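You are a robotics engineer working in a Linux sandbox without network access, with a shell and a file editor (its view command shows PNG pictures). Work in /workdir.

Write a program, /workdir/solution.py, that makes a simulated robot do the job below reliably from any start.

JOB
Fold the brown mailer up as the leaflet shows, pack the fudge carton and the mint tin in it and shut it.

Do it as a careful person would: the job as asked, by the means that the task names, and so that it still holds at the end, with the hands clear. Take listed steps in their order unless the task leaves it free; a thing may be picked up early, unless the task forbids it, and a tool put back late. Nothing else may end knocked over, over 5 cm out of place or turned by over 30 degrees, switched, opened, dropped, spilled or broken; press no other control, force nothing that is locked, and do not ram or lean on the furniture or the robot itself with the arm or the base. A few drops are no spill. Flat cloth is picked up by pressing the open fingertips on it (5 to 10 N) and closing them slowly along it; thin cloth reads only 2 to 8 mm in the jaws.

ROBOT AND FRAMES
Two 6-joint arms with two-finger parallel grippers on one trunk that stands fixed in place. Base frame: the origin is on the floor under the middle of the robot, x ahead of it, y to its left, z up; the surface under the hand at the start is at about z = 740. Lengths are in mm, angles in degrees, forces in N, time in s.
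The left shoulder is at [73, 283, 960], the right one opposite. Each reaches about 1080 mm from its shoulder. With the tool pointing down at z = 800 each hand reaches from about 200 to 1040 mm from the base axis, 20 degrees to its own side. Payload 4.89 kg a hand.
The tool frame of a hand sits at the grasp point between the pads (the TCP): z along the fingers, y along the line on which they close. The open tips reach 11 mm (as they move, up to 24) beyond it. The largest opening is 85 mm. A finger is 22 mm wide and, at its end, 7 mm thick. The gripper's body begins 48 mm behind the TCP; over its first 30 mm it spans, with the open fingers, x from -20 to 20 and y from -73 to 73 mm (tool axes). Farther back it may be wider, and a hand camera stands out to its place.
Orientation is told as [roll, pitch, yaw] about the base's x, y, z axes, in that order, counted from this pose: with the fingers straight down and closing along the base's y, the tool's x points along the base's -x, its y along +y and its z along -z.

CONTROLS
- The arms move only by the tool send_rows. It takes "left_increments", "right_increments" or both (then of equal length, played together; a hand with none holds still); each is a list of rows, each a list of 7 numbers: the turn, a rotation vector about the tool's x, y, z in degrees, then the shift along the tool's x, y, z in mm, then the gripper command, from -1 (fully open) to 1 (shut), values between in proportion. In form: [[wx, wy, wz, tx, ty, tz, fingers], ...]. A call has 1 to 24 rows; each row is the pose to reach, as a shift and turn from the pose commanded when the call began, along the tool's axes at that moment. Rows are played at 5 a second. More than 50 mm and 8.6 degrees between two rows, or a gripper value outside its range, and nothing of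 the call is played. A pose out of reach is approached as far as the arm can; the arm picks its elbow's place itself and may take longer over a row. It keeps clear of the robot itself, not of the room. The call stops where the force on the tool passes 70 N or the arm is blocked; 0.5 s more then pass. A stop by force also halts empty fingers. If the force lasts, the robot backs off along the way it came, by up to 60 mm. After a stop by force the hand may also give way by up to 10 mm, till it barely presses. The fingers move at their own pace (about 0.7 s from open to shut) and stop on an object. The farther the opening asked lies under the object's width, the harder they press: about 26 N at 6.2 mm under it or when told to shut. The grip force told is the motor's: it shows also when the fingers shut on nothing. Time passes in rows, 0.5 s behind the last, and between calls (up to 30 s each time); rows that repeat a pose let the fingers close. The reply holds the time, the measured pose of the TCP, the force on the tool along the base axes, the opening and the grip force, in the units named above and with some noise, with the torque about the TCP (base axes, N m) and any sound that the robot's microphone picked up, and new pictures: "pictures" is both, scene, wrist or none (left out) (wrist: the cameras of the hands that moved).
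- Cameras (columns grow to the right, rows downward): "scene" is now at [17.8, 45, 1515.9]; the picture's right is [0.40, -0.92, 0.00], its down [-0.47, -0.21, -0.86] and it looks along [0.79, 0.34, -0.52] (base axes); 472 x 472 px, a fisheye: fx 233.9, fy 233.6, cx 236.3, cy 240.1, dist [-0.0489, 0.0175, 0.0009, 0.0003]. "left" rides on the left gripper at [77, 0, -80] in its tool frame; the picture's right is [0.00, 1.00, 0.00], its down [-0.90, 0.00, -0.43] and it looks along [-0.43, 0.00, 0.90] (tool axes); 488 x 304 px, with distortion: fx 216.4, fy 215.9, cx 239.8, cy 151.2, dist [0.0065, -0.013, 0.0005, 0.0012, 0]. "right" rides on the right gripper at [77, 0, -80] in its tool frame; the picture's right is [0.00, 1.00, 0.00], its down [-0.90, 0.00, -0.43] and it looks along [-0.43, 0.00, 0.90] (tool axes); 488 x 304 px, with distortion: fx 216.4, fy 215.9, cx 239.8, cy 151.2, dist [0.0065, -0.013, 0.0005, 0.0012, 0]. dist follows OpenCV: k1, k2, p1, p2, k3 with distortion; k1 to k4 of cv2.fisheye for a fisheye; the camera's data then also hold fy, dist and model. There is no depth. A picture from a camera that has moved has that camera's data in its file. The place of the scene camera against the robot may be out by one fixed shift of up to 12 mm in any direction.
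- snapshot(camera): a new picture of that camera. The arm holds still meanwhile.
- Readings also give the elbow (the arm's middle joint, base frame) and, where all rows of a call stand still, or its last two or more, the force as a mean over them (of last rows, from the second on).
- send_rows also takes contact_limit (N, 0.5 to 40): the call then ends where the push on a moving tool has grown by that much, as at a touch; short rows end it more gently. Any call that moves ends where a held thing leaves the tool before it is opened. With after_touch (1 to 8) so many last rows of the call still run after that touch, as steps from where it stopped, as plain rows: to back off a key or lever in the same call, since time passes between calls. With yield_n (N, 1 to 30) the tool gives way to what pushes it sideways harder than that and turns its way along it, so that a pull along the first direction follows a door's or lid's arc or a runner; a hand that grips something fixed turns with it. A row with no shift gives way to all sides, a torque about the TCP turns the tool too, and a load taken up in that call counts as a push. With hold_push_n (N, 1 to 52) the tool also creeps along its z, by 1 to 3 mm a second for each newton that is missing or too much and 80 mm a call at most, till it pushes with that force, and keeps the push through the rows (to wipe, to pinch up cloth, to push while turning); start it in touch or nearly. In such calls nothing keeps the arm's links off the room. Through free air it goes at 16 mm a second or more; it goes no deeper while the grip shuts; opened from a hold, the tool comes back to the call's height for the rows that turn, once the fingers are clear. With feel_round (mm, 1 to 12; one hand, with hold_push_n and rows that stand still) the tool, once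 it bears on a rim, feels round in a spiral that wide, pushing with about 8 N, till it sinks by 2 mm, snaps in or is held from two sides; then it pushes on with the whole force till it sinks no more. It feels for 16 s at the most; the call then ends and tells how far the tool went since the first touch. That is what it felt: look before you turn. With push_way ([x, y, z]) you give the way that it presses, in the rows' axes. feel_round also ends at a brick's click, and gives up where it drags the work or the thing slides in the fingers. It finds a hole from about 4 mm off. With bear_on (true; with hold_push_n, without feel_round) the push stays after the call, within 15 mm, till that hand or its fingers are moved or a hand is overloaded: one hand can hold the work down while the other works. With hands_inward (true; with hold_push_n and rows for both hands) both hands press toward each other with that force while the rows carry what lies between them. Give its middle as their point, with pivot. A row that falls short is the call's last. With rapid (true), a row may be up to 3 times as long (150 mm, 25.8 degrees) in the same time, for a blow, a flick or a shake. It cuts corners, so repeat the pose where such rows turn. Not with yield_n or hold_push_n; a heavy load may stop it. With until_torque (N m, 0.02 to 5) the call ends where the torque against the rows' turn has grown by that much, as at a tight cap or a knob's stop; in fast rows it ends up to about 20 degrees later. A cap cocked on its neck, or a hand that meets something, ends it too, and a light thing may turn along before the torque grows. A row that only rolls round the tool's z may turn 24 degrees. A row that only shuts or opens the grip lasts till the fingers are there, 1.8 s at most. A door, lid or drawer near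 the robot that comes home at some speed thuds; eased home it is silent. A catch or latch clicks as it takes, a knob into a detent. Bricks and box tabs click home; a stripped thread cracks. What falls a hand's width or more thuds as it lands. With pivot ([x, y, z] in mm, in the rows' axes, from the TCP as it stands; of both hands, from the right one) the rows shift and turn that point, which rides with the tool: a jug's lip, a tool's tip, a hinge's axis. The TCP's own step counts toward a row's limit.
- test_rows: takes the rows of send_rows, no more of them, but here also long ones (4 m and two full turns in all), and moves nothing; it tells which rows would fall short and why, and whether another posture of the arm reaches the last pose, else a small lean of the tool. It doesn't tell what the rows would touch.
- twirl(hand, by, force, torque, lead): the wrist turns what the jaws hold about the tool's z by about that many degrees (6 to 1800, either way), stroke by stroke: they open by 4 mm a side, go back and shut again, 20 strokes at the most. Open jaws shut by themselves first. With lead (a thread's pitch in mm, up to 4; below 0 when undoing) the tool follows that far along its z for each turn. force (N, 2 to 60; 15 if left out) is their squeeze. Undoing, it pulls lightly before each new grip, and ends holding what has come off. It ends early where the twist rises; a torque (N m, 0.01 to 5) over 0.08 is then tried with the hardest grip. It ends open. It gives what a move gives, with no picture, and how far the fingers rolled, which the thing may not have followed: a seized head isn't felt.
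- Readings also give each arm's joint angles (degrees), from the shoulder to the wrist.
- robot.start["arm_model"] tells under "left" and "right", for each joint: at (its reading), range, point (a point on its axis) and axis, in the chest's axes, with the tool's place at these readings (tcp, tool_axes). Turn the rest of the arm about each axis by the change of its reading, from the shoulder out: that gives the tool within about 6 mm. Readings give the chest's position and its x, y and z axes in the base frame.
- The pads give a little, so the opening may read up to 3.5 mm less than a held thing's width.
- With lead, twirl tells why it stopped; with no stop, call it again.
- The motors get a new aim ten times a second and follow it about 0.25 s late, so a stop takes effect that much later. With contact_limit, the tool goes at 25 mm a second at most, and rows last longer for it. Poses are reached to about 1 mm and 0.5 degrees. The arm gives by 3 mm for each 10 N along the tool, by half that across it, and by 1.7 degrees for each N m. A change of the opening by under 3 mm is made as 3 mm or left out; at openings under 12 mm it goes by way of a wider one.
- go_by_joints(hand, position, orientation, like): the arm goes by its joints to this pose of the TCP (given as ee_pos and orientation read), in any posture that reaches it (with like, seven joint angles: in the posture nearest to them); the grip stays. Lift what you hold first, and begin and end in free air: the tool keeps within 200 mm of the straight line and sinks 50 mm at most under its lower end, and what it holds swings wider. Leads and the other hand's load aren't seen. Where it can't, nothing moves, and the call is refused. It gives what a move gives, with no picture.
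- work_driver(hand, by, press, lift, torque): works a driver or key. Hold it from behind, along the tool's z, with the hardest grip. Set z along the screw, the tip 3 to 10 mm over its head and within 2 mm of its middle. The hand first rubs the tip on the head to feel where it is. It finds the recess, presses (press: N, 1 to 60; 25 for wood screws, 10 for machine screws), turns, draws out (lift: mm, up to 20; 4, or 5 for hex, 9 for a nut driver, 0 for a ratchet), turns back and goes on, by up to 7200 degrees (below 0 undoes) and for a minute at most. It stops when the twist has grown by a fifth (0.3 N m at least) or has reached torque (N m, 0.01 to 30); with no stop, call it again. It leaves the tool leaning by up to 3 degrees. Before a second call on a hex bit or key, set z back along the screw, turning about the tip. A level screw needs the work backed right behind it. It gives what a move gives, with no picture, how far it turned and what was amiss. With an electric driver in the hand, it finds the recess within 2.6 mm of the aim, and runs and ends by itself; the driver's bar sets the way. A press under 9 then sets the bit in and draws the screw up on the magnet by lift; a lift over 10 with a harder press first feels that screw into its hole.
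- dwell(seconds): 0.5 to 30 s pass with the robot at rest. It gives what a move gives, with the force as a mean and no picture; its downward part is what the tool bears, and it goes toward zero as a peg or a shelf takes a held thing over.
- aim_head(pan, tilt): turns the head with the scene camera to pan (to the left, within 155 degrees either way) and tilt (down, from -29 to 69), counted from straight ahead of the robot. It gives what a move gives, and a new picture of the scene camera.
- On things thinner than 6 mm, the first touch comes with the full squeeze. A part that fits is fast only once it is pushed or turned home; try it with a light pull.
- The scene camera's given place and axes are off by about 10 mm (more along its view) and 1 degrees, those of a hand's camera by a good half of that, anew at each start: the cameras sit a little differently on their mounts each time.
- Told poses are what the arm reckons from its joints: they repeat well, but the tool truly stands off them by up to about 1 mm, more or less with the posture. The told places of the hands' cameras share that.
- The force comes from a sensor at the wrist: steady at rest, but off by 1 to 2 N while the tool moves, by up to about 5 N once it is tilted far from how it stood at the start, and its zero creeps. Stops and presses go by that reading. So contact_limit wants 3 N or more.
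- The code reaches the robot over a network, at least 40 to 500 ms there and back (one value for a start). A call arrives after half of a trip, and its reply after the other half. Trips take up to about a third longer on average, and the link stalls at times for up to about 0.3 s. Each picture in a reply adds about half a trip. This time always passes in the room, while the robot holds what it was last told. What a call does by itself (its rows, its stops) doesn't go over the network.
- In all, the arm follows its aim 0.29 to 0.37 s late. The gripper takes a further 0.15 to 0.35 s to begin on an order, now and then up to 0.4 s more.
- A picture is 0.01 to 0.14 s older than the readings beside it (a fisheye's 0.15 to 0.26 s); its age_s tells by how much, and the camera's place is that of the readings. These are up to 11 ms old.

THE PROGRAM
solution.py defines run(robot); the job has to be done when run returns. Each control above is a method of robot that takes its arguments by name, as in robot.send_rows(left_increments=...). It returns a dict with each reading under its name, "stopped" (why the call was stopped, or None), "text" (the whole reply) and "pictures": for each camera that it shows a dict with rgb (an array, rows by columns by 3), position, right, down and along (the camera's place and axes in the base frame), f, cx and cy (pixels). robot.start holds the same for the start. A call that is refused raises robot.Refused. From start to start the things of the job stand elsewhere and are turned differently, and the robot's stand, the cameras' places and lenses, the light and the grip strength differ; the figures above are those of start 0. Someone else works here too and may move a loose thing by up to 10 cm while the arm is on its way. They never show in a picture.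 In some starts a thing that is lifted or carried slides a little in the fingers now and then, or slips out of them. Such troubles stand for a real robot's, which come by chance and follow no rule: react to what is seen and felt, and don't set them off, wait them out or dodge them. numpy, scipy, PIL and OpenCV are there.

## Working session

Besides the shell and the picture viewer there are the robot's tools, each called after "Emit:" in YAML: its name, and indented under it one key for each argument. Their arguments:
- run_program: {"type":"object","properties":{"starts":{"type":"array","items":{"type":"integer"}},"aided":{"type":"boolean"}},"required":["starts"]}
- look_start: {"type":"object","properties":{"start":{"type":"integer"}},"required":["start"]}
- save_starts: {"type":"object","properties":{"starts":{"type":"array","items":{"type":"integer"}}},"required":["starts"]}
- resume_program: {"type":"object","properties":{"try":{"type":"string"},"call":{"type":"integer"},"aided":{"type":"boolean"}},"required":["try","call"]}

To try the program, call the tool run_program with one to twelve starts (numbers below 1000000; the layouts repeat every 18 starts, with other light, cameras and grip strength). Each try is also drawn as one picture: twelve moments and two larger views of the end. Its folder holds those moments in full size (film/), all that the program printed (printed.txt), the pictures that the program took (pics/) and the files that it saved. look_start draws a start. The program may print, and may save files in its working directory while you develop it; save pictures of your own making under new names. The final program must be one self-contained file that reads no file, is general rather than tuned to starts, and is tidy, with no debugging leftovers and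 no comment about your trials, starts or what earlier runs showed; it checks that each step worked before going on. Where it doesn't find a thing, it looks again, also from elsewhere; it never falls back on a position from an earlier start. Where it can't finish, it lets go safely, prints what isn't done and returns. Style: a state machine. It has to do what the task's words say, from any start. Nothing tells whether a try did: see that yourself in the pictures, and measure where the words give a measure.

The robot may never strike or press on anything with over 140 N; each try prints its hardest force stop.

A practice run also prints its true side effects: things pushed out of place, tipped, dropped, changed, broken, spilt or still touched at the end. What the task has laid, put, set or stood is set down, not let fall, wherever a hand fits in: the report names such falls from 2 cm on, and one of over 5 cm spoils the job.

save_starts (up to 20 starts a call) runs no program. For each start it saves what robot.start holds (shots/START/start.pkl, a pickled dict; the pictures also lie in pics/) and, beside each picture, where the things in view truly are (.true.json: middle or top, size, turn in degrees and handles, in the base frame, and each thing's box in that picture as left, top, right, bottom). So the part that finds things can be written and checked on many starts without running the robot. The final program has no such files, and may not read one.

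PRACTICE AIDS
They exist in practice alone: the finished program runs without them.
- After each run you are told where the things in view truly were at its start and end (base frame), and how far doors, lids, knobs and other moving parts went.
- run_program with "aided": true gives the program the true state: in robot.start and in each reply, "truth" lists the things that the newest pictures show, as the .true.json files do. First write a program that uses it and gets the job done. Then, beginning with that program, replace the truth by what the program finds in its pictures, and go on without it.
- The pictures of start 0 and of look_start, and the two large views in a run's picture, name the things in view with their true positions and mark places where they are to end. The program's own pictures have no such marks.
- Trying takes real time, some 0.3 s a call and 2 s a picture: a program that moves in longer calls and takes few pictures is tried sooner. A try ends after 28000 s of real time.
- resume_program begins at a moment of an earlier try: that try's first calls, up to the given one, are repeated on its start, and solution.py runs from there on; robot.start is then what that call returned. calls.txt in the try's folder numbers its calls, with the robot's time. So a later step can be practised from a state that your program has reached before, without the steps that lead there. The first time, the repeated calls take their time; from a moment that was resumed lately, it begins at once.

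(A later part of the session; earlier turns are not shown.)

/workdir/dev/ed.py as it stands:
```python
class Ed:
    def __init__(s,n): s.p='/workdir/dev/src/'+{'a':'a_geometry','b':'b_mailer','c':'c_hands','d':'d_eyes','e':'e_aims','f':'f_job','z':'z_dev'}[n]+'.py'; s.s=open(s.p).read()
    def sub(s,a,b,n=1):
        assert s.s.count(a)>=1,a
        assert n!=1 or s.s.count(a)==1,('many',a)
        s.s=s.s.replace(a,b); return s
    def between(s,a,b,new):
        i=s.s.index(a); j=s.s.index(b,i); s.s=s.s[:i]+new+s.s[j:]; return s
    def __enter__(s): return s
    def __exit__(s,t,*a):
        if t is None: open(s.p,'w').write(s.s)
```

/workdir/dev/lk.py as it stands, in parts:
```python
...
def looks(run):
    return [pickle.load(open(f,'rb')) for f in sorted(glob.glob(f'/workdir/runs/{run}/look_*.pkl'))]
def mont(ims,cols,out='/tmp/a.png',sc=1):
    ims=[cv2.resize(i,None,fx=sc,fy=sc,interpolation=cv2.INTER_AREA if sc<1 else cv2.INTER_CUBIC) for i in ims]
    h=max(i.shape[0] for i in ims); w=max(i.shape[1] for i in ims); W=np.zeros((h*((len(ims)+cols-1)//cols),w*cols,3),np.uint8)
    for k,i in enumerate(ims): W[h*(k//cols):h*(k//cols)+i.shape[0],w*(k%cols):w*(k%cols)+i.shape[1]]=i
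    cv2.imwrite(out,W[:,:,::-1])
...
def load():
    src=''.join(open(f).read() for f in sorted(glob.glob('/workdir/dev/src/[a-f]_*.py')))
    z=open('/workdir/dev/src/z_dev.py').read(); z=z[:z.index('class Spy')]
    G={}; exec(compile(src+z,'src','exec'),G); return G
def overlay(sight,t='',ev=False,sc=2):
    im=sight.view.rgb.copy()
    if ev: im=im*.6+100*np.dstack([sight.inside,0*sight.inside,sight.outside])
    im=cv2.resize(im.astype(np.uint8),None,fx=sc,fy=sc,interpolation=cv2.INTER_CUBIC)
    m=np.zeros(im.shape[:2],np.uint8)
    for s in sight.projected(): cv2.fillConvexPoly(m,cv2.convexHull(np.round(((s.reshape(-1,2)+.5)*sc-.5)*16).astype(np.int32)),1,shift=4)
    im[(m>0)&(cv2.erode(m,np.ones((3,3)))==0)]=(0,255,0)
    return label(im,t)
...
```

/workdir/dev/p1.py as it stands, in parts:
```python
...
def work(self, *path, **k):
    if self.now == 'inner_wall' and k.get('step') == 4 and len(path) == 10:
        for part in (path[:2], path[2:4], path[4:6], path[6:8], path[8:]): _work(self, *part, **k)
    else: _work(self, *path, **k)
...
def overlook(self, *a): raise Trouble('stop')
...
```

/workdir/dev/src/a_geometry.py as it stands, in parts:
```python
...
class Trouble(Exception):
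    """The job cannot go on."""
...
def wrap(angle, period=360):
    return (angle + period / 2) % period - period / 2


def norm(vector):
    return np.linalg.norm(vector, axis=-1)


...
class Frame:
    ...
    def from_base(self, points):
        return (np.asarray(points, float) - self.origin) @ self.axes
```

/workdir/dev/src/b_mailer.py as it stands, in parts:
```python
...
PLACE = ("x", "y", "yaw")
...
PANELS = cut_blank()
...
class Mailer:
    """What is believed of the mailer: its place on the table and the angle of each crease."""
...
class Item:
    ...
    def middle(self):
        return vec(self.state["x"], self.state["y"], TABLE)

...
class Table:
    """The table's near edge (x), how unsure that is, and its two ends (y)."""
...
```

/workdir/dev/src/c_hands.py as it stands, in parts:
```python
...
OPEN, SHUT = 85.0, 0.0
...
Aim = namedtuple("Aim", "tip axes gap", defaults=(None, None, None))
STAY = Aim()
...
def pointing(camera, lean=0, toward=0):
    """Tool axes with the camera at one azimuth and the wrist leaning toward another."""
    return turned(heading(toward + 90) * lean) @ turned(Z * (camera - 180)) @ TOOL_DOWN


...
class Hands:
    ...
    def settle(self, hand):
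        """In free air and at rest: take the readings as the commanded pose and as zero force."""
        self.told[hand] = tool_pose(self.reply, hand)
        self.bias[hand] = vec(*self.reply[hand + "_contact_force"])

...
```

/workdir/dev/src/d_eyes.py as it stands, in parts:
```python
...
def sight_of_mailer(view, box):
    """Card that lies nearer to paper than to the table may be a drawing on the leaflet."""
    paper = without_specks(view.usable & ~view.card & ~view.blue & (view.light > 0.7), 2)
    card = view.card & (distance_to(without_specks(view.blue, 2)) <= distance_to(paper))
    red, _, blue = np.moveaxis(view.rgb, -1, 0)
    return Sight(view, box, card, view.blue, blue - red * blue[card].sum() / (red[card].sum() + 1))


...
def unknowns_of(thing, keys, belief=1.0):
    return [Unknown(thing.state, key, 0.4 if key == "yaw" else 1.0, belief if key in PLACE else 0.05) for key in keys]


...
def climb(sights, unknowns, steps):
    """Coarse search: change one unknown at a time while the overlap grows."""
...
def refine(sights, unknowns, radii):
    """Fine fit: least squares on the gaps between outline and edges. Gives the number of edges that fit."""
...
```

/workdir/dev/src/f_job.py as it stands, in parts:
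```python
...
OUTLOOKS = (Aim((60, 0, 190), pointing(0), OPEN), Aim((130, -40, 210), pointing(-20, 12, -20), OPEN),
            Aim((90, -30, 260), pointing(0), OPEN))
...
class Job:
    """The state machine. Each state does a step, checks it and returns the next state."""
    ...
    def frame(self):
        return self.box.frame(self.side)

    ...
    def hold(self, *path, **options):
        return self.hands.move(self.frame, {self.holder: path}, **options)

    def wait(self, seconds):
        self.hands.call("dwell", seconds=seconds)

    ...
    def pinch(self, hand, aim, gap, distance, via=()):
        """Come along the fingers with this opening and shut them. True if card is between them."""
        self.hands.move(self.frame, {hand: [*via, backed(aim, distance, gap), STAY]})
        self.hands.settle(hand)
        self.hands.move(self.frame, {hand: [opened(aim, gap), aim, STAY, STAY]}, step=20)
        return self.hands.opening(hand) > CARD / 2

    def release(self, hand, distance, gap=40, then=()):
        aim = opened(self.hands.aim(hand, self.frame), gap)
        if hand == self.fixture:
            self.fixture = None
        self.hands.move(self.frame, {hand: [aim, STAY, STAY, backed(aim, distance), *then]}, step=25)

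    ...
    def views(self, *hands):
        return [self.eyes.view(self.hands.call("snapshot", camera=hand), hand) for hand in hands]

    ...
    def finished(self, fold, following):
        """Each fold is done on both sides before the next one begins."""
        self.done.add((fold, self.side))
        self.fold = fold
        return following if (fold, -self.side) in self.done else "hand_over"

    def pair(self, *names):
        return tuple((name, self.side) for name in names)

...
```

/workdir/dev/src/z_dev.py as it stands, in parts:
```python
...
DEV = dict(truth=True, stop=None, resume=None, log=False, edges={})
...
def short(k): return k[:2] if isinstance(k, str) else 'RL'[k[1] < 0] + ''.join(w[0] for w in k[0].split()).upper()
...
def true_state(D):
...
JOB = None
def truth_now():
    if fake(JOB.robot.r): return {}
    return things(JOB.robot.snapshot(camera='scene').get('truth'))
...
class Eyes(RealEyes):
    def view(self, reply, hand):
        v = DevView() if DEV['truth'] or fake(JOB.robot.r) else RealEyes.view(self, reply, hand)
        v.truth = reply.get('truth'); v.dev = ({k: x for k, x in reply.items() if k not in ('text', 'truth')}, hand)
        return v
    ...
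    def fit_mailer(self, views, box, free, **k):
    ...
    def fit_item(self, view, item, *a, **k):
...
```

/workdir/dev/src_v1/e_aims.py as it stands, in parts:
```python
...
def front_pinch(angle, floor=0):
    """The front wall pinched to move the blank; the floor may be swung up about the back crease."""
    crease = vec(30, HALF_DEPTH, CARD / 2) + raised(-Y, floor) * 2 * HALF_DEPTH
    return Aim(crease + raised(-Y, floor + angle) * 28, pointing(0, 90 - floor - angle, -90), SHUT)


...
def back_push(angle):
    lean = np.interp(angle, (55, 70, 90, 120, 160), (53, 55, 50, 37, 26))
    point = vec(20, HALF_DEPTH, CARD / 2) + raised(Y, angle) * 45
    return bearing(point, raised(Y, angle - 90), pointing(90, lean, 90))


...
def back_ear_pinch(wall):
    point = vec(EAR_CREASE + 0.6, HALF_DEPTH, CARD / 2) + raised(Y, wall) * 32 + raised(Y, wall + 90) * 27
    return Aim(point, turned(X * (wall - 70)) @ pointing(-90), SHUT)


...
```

```bash
cd /workdir && head -20 runs/049_start5/printed.txt | cut -c1-140; sed -n 163,183p runs/048_start5/calls.txt | tr '\n' ';'
```

```text
inner_wall-@163   H[165] True L[146.8  -0.1  92.2] e[-0.2 -0.1  0.2] F[3.4 2.  1.1] g85.2 R[-34.9 -56.1  29.1] e[ 0.2 -0.2 -0.3] F[ 0.4 -0.2
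     fr=87 LO=50 LR=39 LI=19 LFE=92 LBE=89 [-0.2 -1.4]
  H[167] True L[67.  -0.2 90.6] e[ 0.6 -0.2  0.5] F[1.6 0.4 0.1] g85.2 R[-35.  -56.1  29.1] e[ 0.1 -0.2 -0.3] F[-1.3 -0.7 -0.3] g2.8
     fr=87 LO=89 LR=39 LI=19 LFE=92 LBE=89 [-0.2 -1.4]
  H[169] True L[75.8 -0.4 77.1] e[ 0.4 -0.4  0.3] F[ 0.6 -0.1  0.6] g52.0 R[-34.9 -56.2  28.9] e[ 0.2 -0.2 -0.4] F[-1.   0.  -0.4] g2.8
     fr=87 ba=77 LO=89 LR=39 LI=19 LFE=92 LBE=93 [-0.2 -1.4]
  H[171] True L[67.3  0.2 66.3] e[0.3 0.2 0.7] F[-1.7 -1.6 -0.6] g48.8 R[-34.9 -56.2  28.9] e[ 0.2 -0.3 -0.4] F[-0.7 -0.2  0.2] g2.8
     fr=87 LO=90 LR=52 LI=24 LFE=92 LBE=94 [-0.2 -1.4]
  H[173] True L[63.5 -0.  44.8] e[-0.1 -0.   1.8] F[-3.5 -1.5  0.5] g52.0 R[-34.8 -56.2  28.6] e[ 0.3 -0.3 -0.7] F[ 0.2  0.1 -0.8] g2.8
     fr=87 ba=77 LO=90 LR=67 LI=48 LFE=92 LBE=98 [-0.2 -1.4]
  H[175] True L[72.2 -0.2 20.4] e[0. 0. 0.] F[-3.8 -1.5 -0.5] g36.8 R[-34.5 -56.1  29. ] e[0. 0. 0.] F[ 0.4 -0.5 -0.1] g2.8
     fr=87 ba=77 LO=89 LR=56 LI=94 LFE=92 LBE=90 [-0.2 -1.4]
  H[177] True L[79.5  0.1 14.7] e[-1.1  0.1  2.7] F[-5.4 -3.4  6.2] g20.8 R[-34.8 -56.1  28.2] e[-0.3  0.  -0.8] F[ 0.   0.  -2.8] g2.8
     fr=88 ba=78 LO=89 LR=55 LI=111 LFE=91 LBE=89 [-0.2 -1.4]
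  H[179] True L[83.7 -0.3 13.2] e[-1.1 -0.3  1.2] F[-6.8 -2.9  2.1] g14.8 R[-33.7 -56.   28.9] e[ 0.8  0.1 -0.1] F[ 2.7 -0.  -1.6] g2.8
     fr=87 ba=79 LO=90 LR=52 LI=121 LFE=90 LBE=90 [ 1.8 -1.4]
  H[181] True L[84.6 33.4 24.9] e[-0.2 -0.6 -0.1] F[-5.3 -3.   1. ] g14.0 R[-34.4 -55.7  29.4] e[0.1 0.4 0.4] F[2.7 0.9 0.5] g3.2
     fr=86 ba=80 LO=90 LR=54 LI=121 LFE=90 LBE=90 [ 0.8 -0.4]
  H[183] True L[83.9 32.5 14.8] e[-0.9 -1.5 13.8] F[-4.2 -5.  31.4] g13.6 R[-34.2 -56.2  28. ] e[ 0.3 -0.1 -0.9] F[ 1.6  1.1 -4.4] g3.2
     fr=88 ba=81 LO=90 LR=66 LI=109 LFE=90 LBE=90 [ 0.8 -1.4]
163 431.4 s snapshot;164 437.4 s send_rows;165 438.5 s send_rows;166 442.5 s send_rows;167 448.8 s send_rows;168 451.6 s send_rows;169 454.9 s send_rows;170 456.8 s send_rows;171 459.1 s send_rows;172 462.9 s send_rows;173 465.6 s send_rows;174 468.6 s send_rows;175 470.7 s send_rows;176 472.9 s send_rows;177 475.0 s send_rows;178 477.1 s send_rows;179 480.4 s send_rows;180 481.9 s send_rows;181 486.3 s send_rows;182 486.6 s snapshot;183 488.6 s send_rows;
```

```bash
cd /workdir/dev
python3 - <<'E'
from ed import Ed
with Ed('f') as e:
    e.sub('((38, 40), (50, 20), (58, 0))','((36, 40), (40, 20), (40, 0))')
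    e.sub('(70, 90, 105, 120, 135, 152)), step=8','(70, 90, 105, 120, 135, 150, 167)), step=8')
    e.sub('''        self.wait(8)
        self.work(*(back_push(angle) for angle in (135,''','''        self.wait(10)
        self.work(*(back_push(angle) for angle in (150, 135,''')
    e.sub('self.box.state.update(back=88, lid=-15)','self.box.state.update(back=82, lid=-6)')
    e.sub('self.hold(front_pinch(70), front_pinch(84))','self.hold(*(front_pinch(angle) for angle in (55, 70, 84)))')
    e.between('        wall, goal = self.box["back"]','    # Pictures 4 and 5','''        wall = self.box["back"]
        if self.pinch(self.worker, back_ear_pinch(wall), 36, 80):
            self.work(back_ear_pinch((wall + 93) / 2), back_ear_pinch(93), STAY, step=5, turn=3)
            self.box["back"] = 86
        self.release(self.worker, 70, 30)
        self.overlook("back", "lid")
        return "outer_wall" if self.box["back"] > 78 else "straighten"

''')
    e.between('''        self.box.state.update(zip(self.pair("outer", "ridge", "inner", "front ear", "back ear")''','''        if self.box["outer", self.side] < 80''','''        parts = ("back", *self.pair("outer", "ridge", "inner", "front ear", "back ear"))
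        self.box.state.update(zip(parts, (89, 90, 88, 92, 90, 90)))
        self.overlook("lid", *self.pair("outer"), otherwise=dict(zip(parts, (84, 50, 41, 70))))
''')
    e.sub('''        for gap in (4, 14, 4, 14, 4, 20):
            if self.hands.clicks == clicks:
                self.work(Aim(gap=gap), STAY, STAY, STAY)''','''        for gap in (4, 22) * 3:
            if self.hands.clicks == clicks:
                self.work(Aim(gap=gap), *[STAY] * 5)''')
    e.between('    def overlook(','    def finished(','''    def overlook(self, *free, otherwise=None):
        """Look at the mailer from above the working side and find its place and these creases."""
        for aim, tolerance in OUTLOOKS:
            self.work(aim, STAY)
            self.hands.settle(self.worker)
            if self.eyes.fit_mailer(self.views(self.worker), self.box, PLACE + free, otherwise, tolerance):
                return
        raise Trouble("the mailer is not to be made out")

''')
    e.between('OUTLOOKS = (','TRIES = {','''OUTLOOKS = ((Aim((60, 0, 190), pointing(0), OPEN), 0.015),       # where to look from, and the misfit allowed
            (Aim((130, -40, 210), pointing(-20, 12, -20), OPEN), 0.03),
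            (Aim((70, -10, 230), pointing(0), OPEN), 0.08))
''')
with Ed('d') as e:
    e.between('    def fit_mailer(','    def fit_item(','''    def fit_mailer(self, views, box, free, otherwise=None, tolerance=0.02):
        """Fit these parts of the mailer's state, starting from the belief or from what it may be otherwise.
        False, with the state kept, if the views don't bear it out."""
        sights, before = [sight_of_mailer(view, box) for view in views], dict(box.state)
        creases, place = [key for key in free if key not in PLACE], [key for key in free if key in PLACE]
        best, least = None, tolerance
        self.edges, self.sights, self.misfit = 0, sights, 9  #DEV
        for searched in ([], creases, place):
            for guess in [{}] + [otherwise] * bool(otherwise):
                if least > 0.006:
                    box.state.update({**before, **guess})
                    climb(sights, unknowns_of(box, searched), (24, 10, 4))
                    edges = refine(sights, unknowns_of(box, free), (14, 10, 8, 6, 4, 3, 2, 2))
                    misfit = max(sight.misfit() for sight in sights)
                    if misfit < self.misfit: self.edges, self.misfit = edges, misfit  #DEV
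                    if edges > 50 and misfit < least:
                        best, least = dict(box.state), misfit
        box.state.update(best or before)
        return best is not None

''')
with Ed('b') as e: e.sub('CREASES = tuple(name for name in PANELS if name != "floor")\n','')
with Ed('z') as e:
    e.sub('def fit_mailer(self, views, box, free, **k):','def fit_mailer(self, views, box, free, *k):')
    e.sub('RealEyes.fit_mailer(self, views, box, free, **k)','RealEyes.fit_mailer(self, views, box, free, *k)')
    e.sub('if not ok or norm(item.middle() - was) > 25 or','if not ok or norm(item.middle() - was) > 50 or')
E
cat > tf.py <<'E'
"""tf.py run [n ...]: refit recorded mailer looks with the present code"""
from lk import *; import sys,time
globals().update(load()); ims=[]; run=sys.argv[1]; N=[int(a) for a in sys.argv[2:] if a.isdigit()]
for l in looks(run):
    if l['kind']!='mailer' or N and l['n'] not in N: continue
    e=Eyes(); e.table=Table(0,0,0); vars(e.table).update(l['table']); e.mounts=l['mounts']; box=Mailer(0,0,0); box.state.update(l['before']); S=true_state(l['truth'])
    k=l['k'] or ()
    if 'alt' in sys.argv: s=l['side']; k=(dict(zip(('back',('outer',s),('ridge',s),('inner',s)),(84,50,41,70))),.015)
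    t=time.time(); ok=e.fit_mailer([e.view(*r) for r in l['replies']],box,l['free'],*k)
    print(l['n'],l['state'],ok,'%.3f'%e.misfit,e.edges,*['%s=%.1f'%(short(k),box[k])+('(%+.1f)'%wrap(box[k]-S[k]) if k in S else '') for k in l['free']],'%.1fs'%(time.time()-t))
    if N: ims+=[overlay(s,str(l['n']),ev='ev' in sys.argv) for s in e.sights]
if ims: mont(ims,min(2,len(ims)),sc=.8)
E
python3 tf.py 048_start5 182 alt; cat > p2.py <<'E'

def show(tag='', D=None):
    D = truth_now(); S = true_state(D); s = JOB.side
    print('    ', *['%s=%.0f' % (short(k), S[k]) for k in ('front', 'back', 'lid') if k in S], 'x' in S and JOB.frame.from_base((S['x'], S['y'], 740))[:2])
_ov = Job.inner_wall
def inner_wall(self):
    show(); r = _ov(self); show()
    return None if r == 'hand_over' else r
Job.inner_wall = inner_wall
E
./bd truth=False resume=048_start4:77 "trace=('front_wall',)" patch=p2.py
```

```text
182 inner_wall True 0.000 127 x=628.3(+2.3) y=-1.5(-0.5) ya=-90.4(+0.1) li=-11.4(-6.1) LO=51.6 0.1s
resume /workdir/runs/048_start4/state_077.pkl ('front_wall', 77)
```

Emit:
resume_program:
  try: "048_start4"
  call: 77
  aided: true

```text
start 4: the program ran to its end; ended at 871 s after 279 calls; force stops 0; side effects: none; picture: runs/050_start4/film.png
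truly, at the start (base frame, mm): brown mailer middle [806.0, 20.0, 741.0], turned 52.0 degrees; fudge carton middle [762.0, 347.0, 749.0], turned -157.0 degrees; brown mailer inside top [803.0, 22.0, 743.0], turned 52.0 degrees; mint tin middle [759.0, -233.0, 749.0], turned 148.0 degrees; brown mailer left inner wall middle [694.0, -125.0, 741.0], turned to 0.0 degrees (shut 90.0, open 0.0); brown mailer left wall top middle [714.0, -100.0, 741.0], turned to 0.0 degrees (shut 90.0, open 0.0); brown mailer tuck flap middle [614.0, 168.0, 741.0], turned to -0.0 degrees (shut 90.0, open 0.0); brown mailer left front ear middle [805.0, -117.0, 741.0], turned to -0.0 degrees (shut 90.0, open 0.0); brown mailer left outer wall middle [734.0, -74.0, 741.0], turned to -0.0 degrees (shut 90.0, open 0.0); brown mailer left back ear middle [675.0, -16.0, 741.0], turned to 0.0 degrees (shut 90.0, open 0.0); brown mailer lid middle [675.0, 121.0, 741.0], turned to -0.0 degrees (shut 90.0, open 0.0); brown mailer left lid wing middle [615.0, 43.0, 741.0], turned to 0.0 degrees (shut 90.0, open 0.0); brown mailer right lid wing middle [735.0, 199.0, 741.0], turned to 0.0 degrees (shut 90.0, open 0.0); brown mailer front wall middle [872.0, -31.0, 741.0], turned to 0.0 degrees (shut 90.0, open 0.0); brown mailer back wall middle [740.0, 71.0, 741.0], turned to -0.0 degrees (shut 90.0, open 0.0)
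truly, at the end (base frame, mm): brown mailer middle [722.0, 0.0, 743.0], turned -90.0 degrees; fudge carton middle [774.0, 359.0, 749.0], turned -165.0 degrees; brown mailer inside top [726.0, 0.0, 744.0], turned -90.0 degrees; mint tin middle [796.0, -379.0, 749.0], turned -180.0 degrees; brown mailer right inner wall middle [723.0, -122.0, 819.0], turned to 1.4 degrees (shut 90.0, open 0.0); brown mailer tuck flap middle [827.0, -2.0, 925.0], turned to -1.1 degrees (shut 90.0, open 0.0); brown mailer right lid wing middle [805.0, -100.0, 850.0], turned to 0.5 degrees (shut 90.0, open 0.0); brown mailer lid middle [805.0, -1.0, 850.0], turned to -2.8 degrees (shut 90.0, open 0.0); brown mailer right wall top middle [723.0, -129.0, 788.0], turned to 54.4 degrees (shut 90.0, open 0.0); brown mailer right front ear middle [693.0, -86.0, 770.0], turned to 89.0 degrees (shut 90.0, open 0.0); brown mailer front wall middle [668.0, -1.0, 772.0], turned to 90.0 degrees (shut 90.0, open 0.0); brown mailer right outer wall middle [723.0, -109.0, 763.0], turned to 46.8 degrees (shut 90.0, open 0.0); brown mailer left wall top middle [722.0, 84.0, 802.0], turned to 93.4 degrees (shut 90.0, open 0.0); brown mailer left lid wing middle [805.0, 97.0, 852.0], turned to -0.0 degrees (shut 90.0, open 0.0); brown mailer back wall middle [783.0, 0.0, 771.0], turned to 76.5 degrees (shut 90.0, open 0.0); brown mailer right back ear middle [792.0, -107.0, 767.0], turned to -22.3 degrees (shut 90.0, open 0.0)
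truly, parts that move: brown mailer left inner wall turns from 90 (shut) to 0 (open) degrees: 0 at the start, 0 to 98.7 on the way, 85.9 at the end; brown mailer left wall top turns from 90 (shut) to 0 (open) degrees: 0 at the start, 0 to 100.1 on the way, 93.4 at the end; brown mailer tuck flap turns from 90 (shut) to 0 (open) degrees: -0 at the start, -3.3 to -0 on the way, -1.1 at the end; brown mailer left front ear turns from 90 (shut) to 0 (open) degrees: -0 at the start, -0 to 158.5 on the way, 89.5 at the end; brown mailer left outer wall turns from 90 (shut) to 0 (open) degrees: -0 at the start, -0 to 90.5 on the way, 89.5 at the end; brown mailer left back ear turns from 90 (shut) to 0 (open) degrees: 0 at the start, -52.5 to 0.2 on the way, -41.3 at the end; brown mailer lid turns from 90 (shut) to 0 (open) degrees: -0 at the start, -15.8 to 0.5 on the way, -2.8 at the end; brown mailer left lid wing turns from 90 (shut) to 0 (open) degrees: 0 at the start, 0 to 0.1 on the way, -0 at the end
a=-90(+0.2) ba=81(+1.3) li=-6(-3.1)
  fit[199] False 0.036 157 x=722(-0.2) y=-0(-0.2) ya=-90(+0.2) ba=81(+1.2) li=-6(-3.1)
  fit[201] True 0.022 146 x=721(-0.6) y=-1(-0.5) ya=-90(+0.4) ba=80(+0.1) li=-4(-1.5)
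outer_wall-@201   fit[213] False 0.019 159 x=721(-0.6) y=-1(-0.5) ya=-90(-0.1) ba=80(+1.3) li=-4(-1.5) LO=49 LR=45
  fit[215] True 0.018 152 x=721(-0.8) y=-1(-0.5) ya=-89(+0.4) ba=80(+1.0) li=-6(-2.7) LO=47(-0.4) LR=39
inner_wall-@215      fr=87 ba=79 li=-3 [0.5 0.8]
  fit[228] False 0.067 92 x=721(-0.8) y=-1(-0.5) ya=-89(+0.4) li=-6(-2.7) LO=90
  fit[230] False 0.056 124 x=721(-0.8) y=-1(-0.5) ya=-89(+0.4) li=-6(-2.7) LO=90(+0.5)
  fit[232] True 0.051 115 x=720(-1.5) y=-1(-1.5) ya=-90(-0.2) li=-29 LO=79(-10.3)
     fr=90 ba=70 [1.5 1.5]
inner_wall-@233      fr=90 ba=70 [1.5 1.5]
  fit[252] False 0.040 116 x=720(-1.5) y=-1(-0.5) ya=-90(-0.2) li=-29(-26.1) LO=90
  fit[254] False 0.043 135 x=720(-1.5) y=-1(-1.5) ya=-90(-0.2) li=-29(-26.1) LO=90(+0.5)
  fit[256] True 0.030 123 x=720(-1.7) y=-1(-1.1) ya=-90(-0.3) li=-17 LO=79(-10.1)
     fr=90 ba=75 [1.1 1.7]
inner_wall-@257      fr=90 ba=75 [1.1 1.7]
  fit[276] False 0.035 111 x=720(-1.7) y=-1(-1.1) ya=-90(-0.3) li=-17(-14.2) LO=90
  fit[278] False 0.041 139 x=720(-1.7) y=-1(-0.1) ya=-90(-0.3) li=-17(-14.2) LO=90(+0.5)
  fit[280] True 0.020 105 x=720(-1.7) y=-2(-1.7) ya=-90(-0.3) li=-14 LO=79(-10.9)
     fr=90 ba=77 [1.7 1.7]
inner_wall-@281      fr=90 ba=77 [1.7 1.7]
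  fit[300] False 0.032 74 x=720(-1.7) y=-2(-1.7) ya=-90(-0.3) li=-14(-11.0) LO=90
  fit[302] False 0.042 139 x=720(-1.7) y=-2(-1.7) ya=-90(-0.3) li=-14(-11.0) LO=90(+0.5)
  fit[304] True 0.021 100 x=720(-1.6) y=-2(-2.2) ya=-90(-0.3) li=-14 LO=79(-10.9)
     fr=90 ba=77 [2.2 1.6]
inner_wall-@305      fr=90 ba=77 [2.2 1.6]
  fit[324] False 0.031 69 x=720(-1.6) y=-2(-2.2) ya=-90(-0.3) li=-14(-11.4) LO=90
  fit[326] False 0.041 134 x=720(-1.6) y=-2(-1.2) ya=-90(-0.3) li=-14(-11.4) LO=90(+0.5)
  fit[328] True 0.021 102 x=720(-1.5) y=-3(-2.5) ya=-90(-0.3) li=-15 LO=78(-11.5)
     fr=90 ba=76 [2.5 1.5]
inner_wall-@329      fr=90 ba=76 [2.5 1.5]
  fit[348] False 0.034 109 x=720(-1.5) y=-3(-1.5) ya=-90(-0.3) li=-15(-11.9) LO=90
  fit[350] False 0.041 140 x=720(-1.5) y=-3(-1.5) ya=-90(-0.3) li=-15(-11.9) LO=90(+0.5)
  fit[352] True 0.021 101 x=721(-1.4) y=-3(-1.7) ya=-90(-0.3) li=-15 LO=78(-11.5)
     fr=90 ba=76 [1.7 1.4]
Not done: the step 'inner_wall' and those after it (it was tried 6 times).
END call 355 t 869.9
     fr=90 ba=76 li=-3 [2.7 1.4]
```

```bash
cd /workdir; ls runs | tail -8; head -c 9000 runs/050_start4/printed.txt; echo; cat runs/050_start4/fits.txt | head -40
```

```text
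046_start9
047_start1
048_start3
048_start4
048_start5
048_start6
049_start5
050_start4
front_wall-@77   H[78] True L[30.2 24.1 74.2] e[ 0.2  0.3 -0.2] F[-0.2  0.4  0. ] g0.0 R[  29.7 -125.1   60.1] e[-0.3 -0.1  0.1] F[-0.4 -0.8  0.3] g0.0
     fr=-0 ba=0 li=-0 [-1.7 -0.3]
  H[82] True L[30.4 24.3 12. ] e[ 0.4  0.5 -0.4] F[0.2 0.2 0.4] g0.0 R[  30.3 -124.7   60.2] e[-0.3 -0.1  0.2] F[-0.4 -0.8  0.3] g0.0
     fr=-0 ba=0 li=-0 [-1.2  0. ]
  H[84] True L[30.4 23.5  2.6] e[ 0.4 -0.3 11.2] F[ 6.2  3.3 21.2] g0.0 R[  30.6 -124.7   60.6] e[-0.  -0.1  0.6] F[-0.4 -0.8  0.4] g0.0
     fr=0 ba=0 li=-0 [-1.2  0. ]
  H[86] True L[30.3 23.5  2.7] e[ 0.3 -0.3 11.3] F[ 6.   2.9 21.2] g0.0 R[  30.7 -125.4    4.4] e[ 0.7 -0.4  0.4] F[-1.  -1.  -0.1] g0.0
     fr=0 ba=0 li=-0 [-1.2  0. ]
  H[88] True L[29.6 24.7  2.6] e[-0.4  0.9 11.2] F[ 4.9  5.9 20.7] g0.0 R[  29.1 -114.1   -0.3] e[-0.9 -4.5  0.2] F[  1.2 -10.9   0.6] g0.0
     fr=-0 ba=0 li=-0 [-1.3  3. ]
  H[90] True L[29.5 24.7  2.6] e[-0.5  0.9 11.2] F[ 4.6  5.9 21.1] g0.0 R[ 28.8 -93.8  43.4] e[-1.2 -3.3  2.4] F[-0.3 -9.5  5. ] g0.0
     fr=49 ba=0 li=-0 [-1.3  3. ]
  H[92] True L[29.5 24.7  2.6] e[-0.5  0.9 11.2] F[ 4.9  6.  20.9] g0.0 R[  29.3 -136.1   41.1] e[-0.7  0.4  0.1] F[0.1 0.4 0.1] g0.0
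     fr=21 ba=0 li=-0 [-1.3  3. ]
  H[94] True L[29.5 24.6  2.6] e[-0.5  0.8 11.2] F[ 4.4  5.5 20.8] g0.0 R[  29.2 -123.5   20.6] e[-0.8  0.3 -0.6] F[1.9 1.8 0.2] g31.6
     fr=21 ba=0 li=-0 [-1.3  3. ]
  H[96] True L[29.3 24.2  2.6] e[-0.7  0.4 11.2] F[ 3.6  4.3 20.5] g0.0 R[ 28.9 -72.9  21.9] e[-1.1  0.9  0.7] F[3.  3.8 3.2] g2.8
     fr=44 ba=0 li=-0 [-2.3  3. ]
  H[98] True L[30.4 23.8 94.7] e[ 0.4 -0.1  0.2] F[-0.2 -0.5 -0.7] g0.0 R[ 28.3 -73.9  21.9] e[-1.7 -0.1  0.7] F[2.3 2.4 3.3] g2.8
     fr=44 ba=0 li=-0 [-2.3  2. ]
back_wall-@99 turn_to_front-@115 take_hold-@121   fit[125] True 0.014 109 x=724(-1.5) y=-2(-0.6) ya=-90(+0.2) fr=73(+2.2) ba=75(-1.0) li=-2(+1.8)
  fit[130] False 0.016 99 x=724(-0.5) y=-2(-0.6) ya=-90(-0.3) ba=75(-1.1) li=-2(+1.6)
ears-@132   fit[144] False 0.025 112 x=723(-1.7) y=-1(-0.1) ya=-90(+0.1) ba=74(-9.8) li=-0(+2.9) LFE=92(-0.6) LBE=92
  fit[146] False 0.037 146 x=723(-1.7) y=-1(-0.1) ya=-90(+0.1) ba=74(-9.7) li=-0(+2.8) LFE=92(-0.6) LBE=92
  fit[148] True 0.023 138 x=723(-1.7) y=-2(-0.3) ya=-90(+0.1) ba=84(-0.3) li=-4(-0.2) LFE=92(-1.0) LBE=92
hand_over-@148   fit[153] True 0.014 101 x=723(-1.5) y=-1(-0.2) ya=-90(-0.0) ba=83(-0.6) li=-3(+0.3)
ears+@153   fit[165] False 0.021 115 x=723(-1.5) y=-1(+0.8) ya=-90(+0.5) ba=83(-1.4) li=-3(-0.0) RFE=92(+0.5) RBE=92
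  fit[167] False 0.034 148 x=723(-1.5) y=-1(-0.2) ya=-90(+0.5) ba=83(-1.3) li=-3(-0.0) RFE=92(+0.5) RBE=92
  fit[169] True 0.019 141 x=722(-1.8) y=-1(+0.3) ya=-90(+0.3) ba=84(-0.7) li=-3(-0.3) RFE=92(+0.2) RBE=92
straighten+@169   fit[174] False 0.020 115 x=722(-1.8) y=-1(+0.3) ya=-90(+0.3) ba=84(-0.6) li=-3(-0.3)
  fit[176] False 0.034 144 x=722(-1.8) y=-1(+1.3) ya=-90(+0.3) ba=84(-0.6) li=-3(-0.3)
  fit[178] True 0.019 143 x=722(-1.9) y=-1(+0.2) ya=-90(+0.3) ba=84(-0.4) li=-4(-0.8)
outer_wall+@178   fit[190] False 0.018 153 x=722(-0.9) y=-1(-0.8) ya=-90(-0.2) ba=84(+4.4) li=-4(-0.8) RO=49 RR=45
  fit[192] True 0.017 139 x=722(-1.2) y=-0(-0.2) ya=-90(+0.2) ba=81(+1.6) li=-6(-3.1) RO=46(-1.5) RR=41
hand_over+@192   fit[197] False 0.024 117 x=722(-0.2) y=-0(-0.2) ya=-90(+0.2) ba=81(+1.3) li=-6(-3.1)
  fit[199] False 0.036 157 x=722(-0.2) y=-0(-0.2) ya=-90(+0.2) ba=81(+1.2) li=-6(-3.1)
  fit[201] True 0.022 146 x=721(-0.6) y=-1(-0.5) ya=-90(+0.4) ba=80(+0.1) li=-4(-1.5)
outer_wall-@201   fit[213] False 0.019 159 x=721(-0.6) y=-1(-0.5) ya=-90(-0.1) ba=80(+1.3) li=-4(-1.5) LO=49 LR=45
  fit[215] True 0.018 152 x=721(-0.8) y=-1(-0.5) ya=-89(+0.4) ba=80(+1.0) li=-6(-2.7) LO=47(-0.4) LR=39
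inner_wall-@215      fr=87 ba=79 li=-3 [0.5 0.8]
  fit[228] False 0.067 92 x=721(-0.8) y=-1(-0.5) ya=-89(+0.4) li=-6(-2.7) LO=90
  fit[230] False 0.056 124 x=721(-0.8) y=-1(-0.5) ya=-89(+0.4) li=-6(-2.7) LO=90(+0.5)
  fit[232] True 0.051 115 x=720(-1.5) y=-1(-1.5) ya=-90(-0.2) li=-29 LO=79(-10.3)
     fr=90 ba=70 [1.5 1.5]
inner_wall-@233      fr=90 ba=70 [1.5 1.5]
  fit[252] False 0.040 116 x=720(-1.5) y=-1(-0.5) ya=-90(-0.2) li=-29(-26.1) LO=90
  fit[254] False 0.043 135 x=720(-1.5) y=-1(-1.5) ya=-90(-0.2) li=-29(-26.1) LO=90(+0.5)
  fit[256] True 0.030 123 x=720(-1.7) y=-1(-1.1) ya=-90(-0.3) li=-17 LO=79(-10.1)
     fr=90 ba=75 [1.1 1.7]
inner_wall-@257      fr=90 ba=75 [1.1 1.7]
  fit[276] False 0.035 111 x=720(-1.7) y=-1(-1.1) ya=-90(-0.3) li=-17(-14.2) LO=90
  fit[278] False 0.041 139 x=720(-1.7) y=-1(-0.1) ya=-90(-0.3) li=-17(-14.2) LO=90(+0.5)
  fit[280] True 0.020 105 x=720(-1.7) y=-2(-1.7) ya=-90(-0.3) li=-14 LO=79(-10.9)
     fr=90 ba=77 [1.7 1.7]
inner_wall-@281      fr=90 ba=77 [1.7 1.7]
  fit[300] False 0.032 74 x=720(-1.7) y=-2(-1.7) ya=-90(-0.3) li=-14(-11.0) LO=90
  fit[302] False 0.042 139 x=720(-1.7) y=-2(-1.7) ya=-90(-0.3) li=-14(-11.0) LO=90(+0.5)
  fit[304] True 0.021 100 x=720(-1.6) y=-2(-2.2) ya=-90(-0.3) li=-14 LO=79(-10.9)
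     fr=90 ba=77 [2.2 1.6]
inner_wall-@305      fr=90 ba=77 [2.2 1.6]
  fit[324] False 0.031 69 x=720(-1.6) y=-2(-2.2) ya=-90(-0.3) li=-14(-11.4) LO=90
  fit[326] False 0.041 134 x=720(-1.6) y=-2(-1.2) ya=-90(-0.3) li=-14(-11.4) LO=90(+0.5)
  fit[328] True 0.021 102 x=720(-1.5) y=-3(-2.5) ya=-90(-0.3) li=-15 LO=78(-11.5)
     fr=90 ba=76 [2.5 1.5]
inner_wall-@329      fr=90 ba=76 [2.5 1.5]
  fit[348] False 0.034 109 x=720(-1.5) y=-3(-1.5) ya=-90(-0.3) li=-15(-11.9) LO=90
  fit[350] False 0.041 140 x=720(-1.5) y=-3(-1.5) ya=-90(-0.3) li=-15(-11.9) LO=90(+0.5)
  fit[352] True 0.021 101 x=721(-1.4) y=-3(-1.7) ya=-90(-0.3) li=-15 LO=78(-11.5)
     fr=90 ba=76 [1.7 1.4]
Not done: the step 'inner_wall' and those after it (it was tried 6 times).
END call 355 t 869.9
     fr=90 ba=76 li=-3 [2.7 1.4]

[81] front_wall True 0.004 103 x=768.8(-1.2) y=-50.1(-0.1) ya=1.7(+0.5) | 
[104] wait back_wall F[ 3.9  0.  15.1]
[111] wait back_wall F[-1.5 13.1 10.2]
[119] wait turn_to_front F[-0.2  1.   1.6]
[125] take_hold True 0.014 109 x=724.5(-1.5) y=-1.6(-0.6) ya=-90.3(+0.2) fr=72.5(+2.2) ba=74.9(-1.0) li=-2.1(+1.8) | LBE=-24
[127] pinch take_hold 2.8
[130] take_hold False 0.016 99 x=724.5(-0.5) y=-1.6(-0.6) ya=-90.3(-0.3) ba=74.9(-1.1) li=-2.1(+1.6) | fr=88 RBE=-24
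[132] take_hold True 0.011 165 x=723.3(-1.7) y=-1.1(-0.1) ya=-89.9(+0.1) ba=74.3(-1.9) li=-0.5(+3.1) | fr=88 RBE=-24 LBE=-24
[136] wait ears F[ 0.5  1.1 -0.4]
[141] wait ears F[-0.1  0.1 -0.3]
[144] ears False 0.025 112 x=723.3(-1.7) y=-1.1(-0.1) ya=-89.9(+0.1) ba=74.3(-9.8) li=-0.5(+2.9) LFE=92.0(-0.6) LBE=92.0 | fr=88 RBE=-24
[146] ears False 0.037 146 x=723.3(-1.7) y=-1.1(-0.1) ya=-89.9(+0.1) ba=74.3(-9.7) li=-0.5(+2.8) LFE=92.0(-0.6) LBE=92.0 | fr=88 RBE=-24
[148] ears True 0.023 138 x=723.3(-1.7) y=-2.3(-0.3) ya=-89.9(+0.1) ba=83.7(-0.3) li=-3.5(-0.2) LFE=91.6(-1.0) LBE=92.0 | fr=88 RBE=-24
[150] pinch hand_over 2.8
[153] hand_over True 0.014 101 x=722.5(-1.5) y=-1.2(-0.2) ya=-89.5(-0.0) ba=83.3(-0.6) li=-3.0(+0.3) | fr=88 LFE=93 LBE=-26
[157] wait ears F[ 0.1  0.9 -0.5]
[162] wait ears F[ 0.4 -0.4 -0.1]
[165] ears False 0.021 115 x=722.5(-1.5) y=-1.2(+0.8) ya=-89.5(+0.5) ba=83.3(-1.4) li=-3.0(-0.0) RFE=92.0(+0.5) RBE=92.0 | fr=87 LFE=93 LBE=-26
[167] ears False 0.034 148 x=722.5(-1.5) y=-1.2(-0.2) ya=-89.5(+0.5) ba=83.3(-1.3) li=-3.0(-0.0) RFE=92.0(+0.5) RBE=92.0 | fr=87 LFE=93 LBE=-26
[169] ears True 0.019 141 x=722.2(-1.8) y=-0.7(+0.3) ya=-89.7(+0.3) ba=83.9(-0.7) li=-3.3(-0.3) RFE=91.7(+0.2) RBE=92.0 | fr=87 LFE=93 LBE=-26
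[171] pinch straighten 0.0
[174] straighten False 0.020 115 x=722.2(-1.8) y=-0.7(+0.3) ya=-89.7(+0.3) ba=83.9(-0.6) li=-3.3(-0.3) | fr=87 LFE=92 RFE=92 LBE=-26
[176] straighten False 0.034 144 x=722.2(-1.8) y=-0.7(+1.3) ya=-89.7(+0.3) ba=83.9(-0.6) li=-3.3(-0.3) | fr=87 LFE=92 RFE=92 LBE=-26
[178] straighten True 0.019 143 x=722.1(-1.9) y=-0.8(+0.2) ya=-89.7(+0.3) ba=84.0(-0.4) li=-3.8(-0.8) | fr=87 LFE=92 RFE=92 LBE=-26
[185] wait outer_wall F[-0.7  0.   1.7]
[190] outer_wall False 0.018 153 x=722.1(-0.9) y=-0.8(-0.8) ya=-89.7(-0.2) ba=84.0(+4.4) li=-3.8(-0.8) RO=49.0 RR=45.0 | fr=87 LFE=92 RFE=89 LBE=-25
[192] outer_wall True 0.017 139 x=721.8(-1.2) y=-0.2(-0.2) ya=-89.8(+0.2) ba=81.3(+1.6) li=-6.1(-3.1) RO=46.0(-1.5) RR=40.7 | fr=87 LFE=92 RFE=89 LBE=-25
[194] pinch hand_over 2.8
[197] hand_over False 0.024 117 x=721.8(-0.2) y=-0.2(-0.2) ya=-89.8(+0.2) ba=81.3(+1.3) li=-6.1(-3.1) | fr=87 RFE=89 RO=47 RR=55 LFE=92 RBE=-26
[199] hand_over False 0.036 157 x=721.8(-0.2) y=-0.2(-0.2) ya=-89.8(+0.2) ba=81.3(+1.2) li=-6.1(-3.1) | fr=87 RFE=89 RO=47 RR=55 LFE=92 RBE=-26
[201] hand_over True 0.022 146 x=721.4(-0.6) y=-0.5(-0.5) ya=-89.6(+0.4) ba=80.3(+0.1) li=-4.5(-1.5) | fr=87 RFE=89 RO=47 RR=55 LFE=92 RBE=-26
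[208] wait outer_wall F[ 0.1 -0.1  2.9]
[213] outer_wall False 0.019 159 x=721.4(-0.6) y=-0.5(-0.5) ya=-89.6(-0.1) ba=80.3(+1.3) li=-4.5(-1.5) LO=49.0 LR=45.0 | fr=87 RFE=89 RO=47 RR=55 LFE=89 RBE=-24
[215] outer_wall True 0.018 152 x=721.2(-0.8) y=-0.5(-0.5) ya=-89.1(+0.4) ba=80.0(+1.0) li=-5.7(-2.7) LO=47.5(-0.4) LR=38.7 | fr=87 RFE=89 RO=47 RR=55 LFE=89 RBE=-24
[228] inner_wall False 0.067 92 x=721.2(-0.8) y=-0.5(-0.5) ya=-89.1(+0.4) li=-5.7(-2.7) LO=90.0 | fr=90 RFE=89 RO=47 RR=54 ba=70 LFE=90 LI=85 LR=94
[230] inner_wall False 0.056 124 x=721.2(-0.8) y=-0.5(-0.5) ya=-89.1(+0.4) li=-5.7(-2.7) LO=90.0(+0.5) | fr=90 RFE=89 RO=47 RR=54 ba=70 LFE=90 LI=85 LR=94 RBE=-22
[232] inner_wall True 0.051 115 x=720.5(-1.5) y=-1.5(-1.5) ya=-89.7(-0.2) li=-29.0 LO=79.2(-10.3) | fr=90 RFE=89 RO=47 RR=54 ba=70 LFE=90 LI=85 LR=94 RBE=-22
[252] inner_wall False 0.040 116 x=720.5(-1.5) y=-1.5(-0.5) ya=-89.7(-0.2) li=-29.0(-26.1) LO=90.0 | fr=90 RFE=89 RO=47 RR=54 ba=75 LFE=90 LI=86 LR=94
[254] inner_wall False 0.043 135 x=720.5(-1.5) y=-1.5(-1.5) ya=-89.7(-0.2) li=-29.0(-26.1) LO=90.0(+0.5) | fr=90 RFE=89 RO=47 RR=54 ba=75 LFE=90 LI=86 LR=94 RBE=-22
[256] inner_wall True 0.030 123 x=720.3(-1.7) y=-1.1(-1.1) ya=-89.8(-0.3) li=-17.1 LO=79.4(-10.1) | fr=90 RFE=89 RO=47 RR=54 ba=75 LFE=90 LI=86 LR=94 RBE=-22
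```

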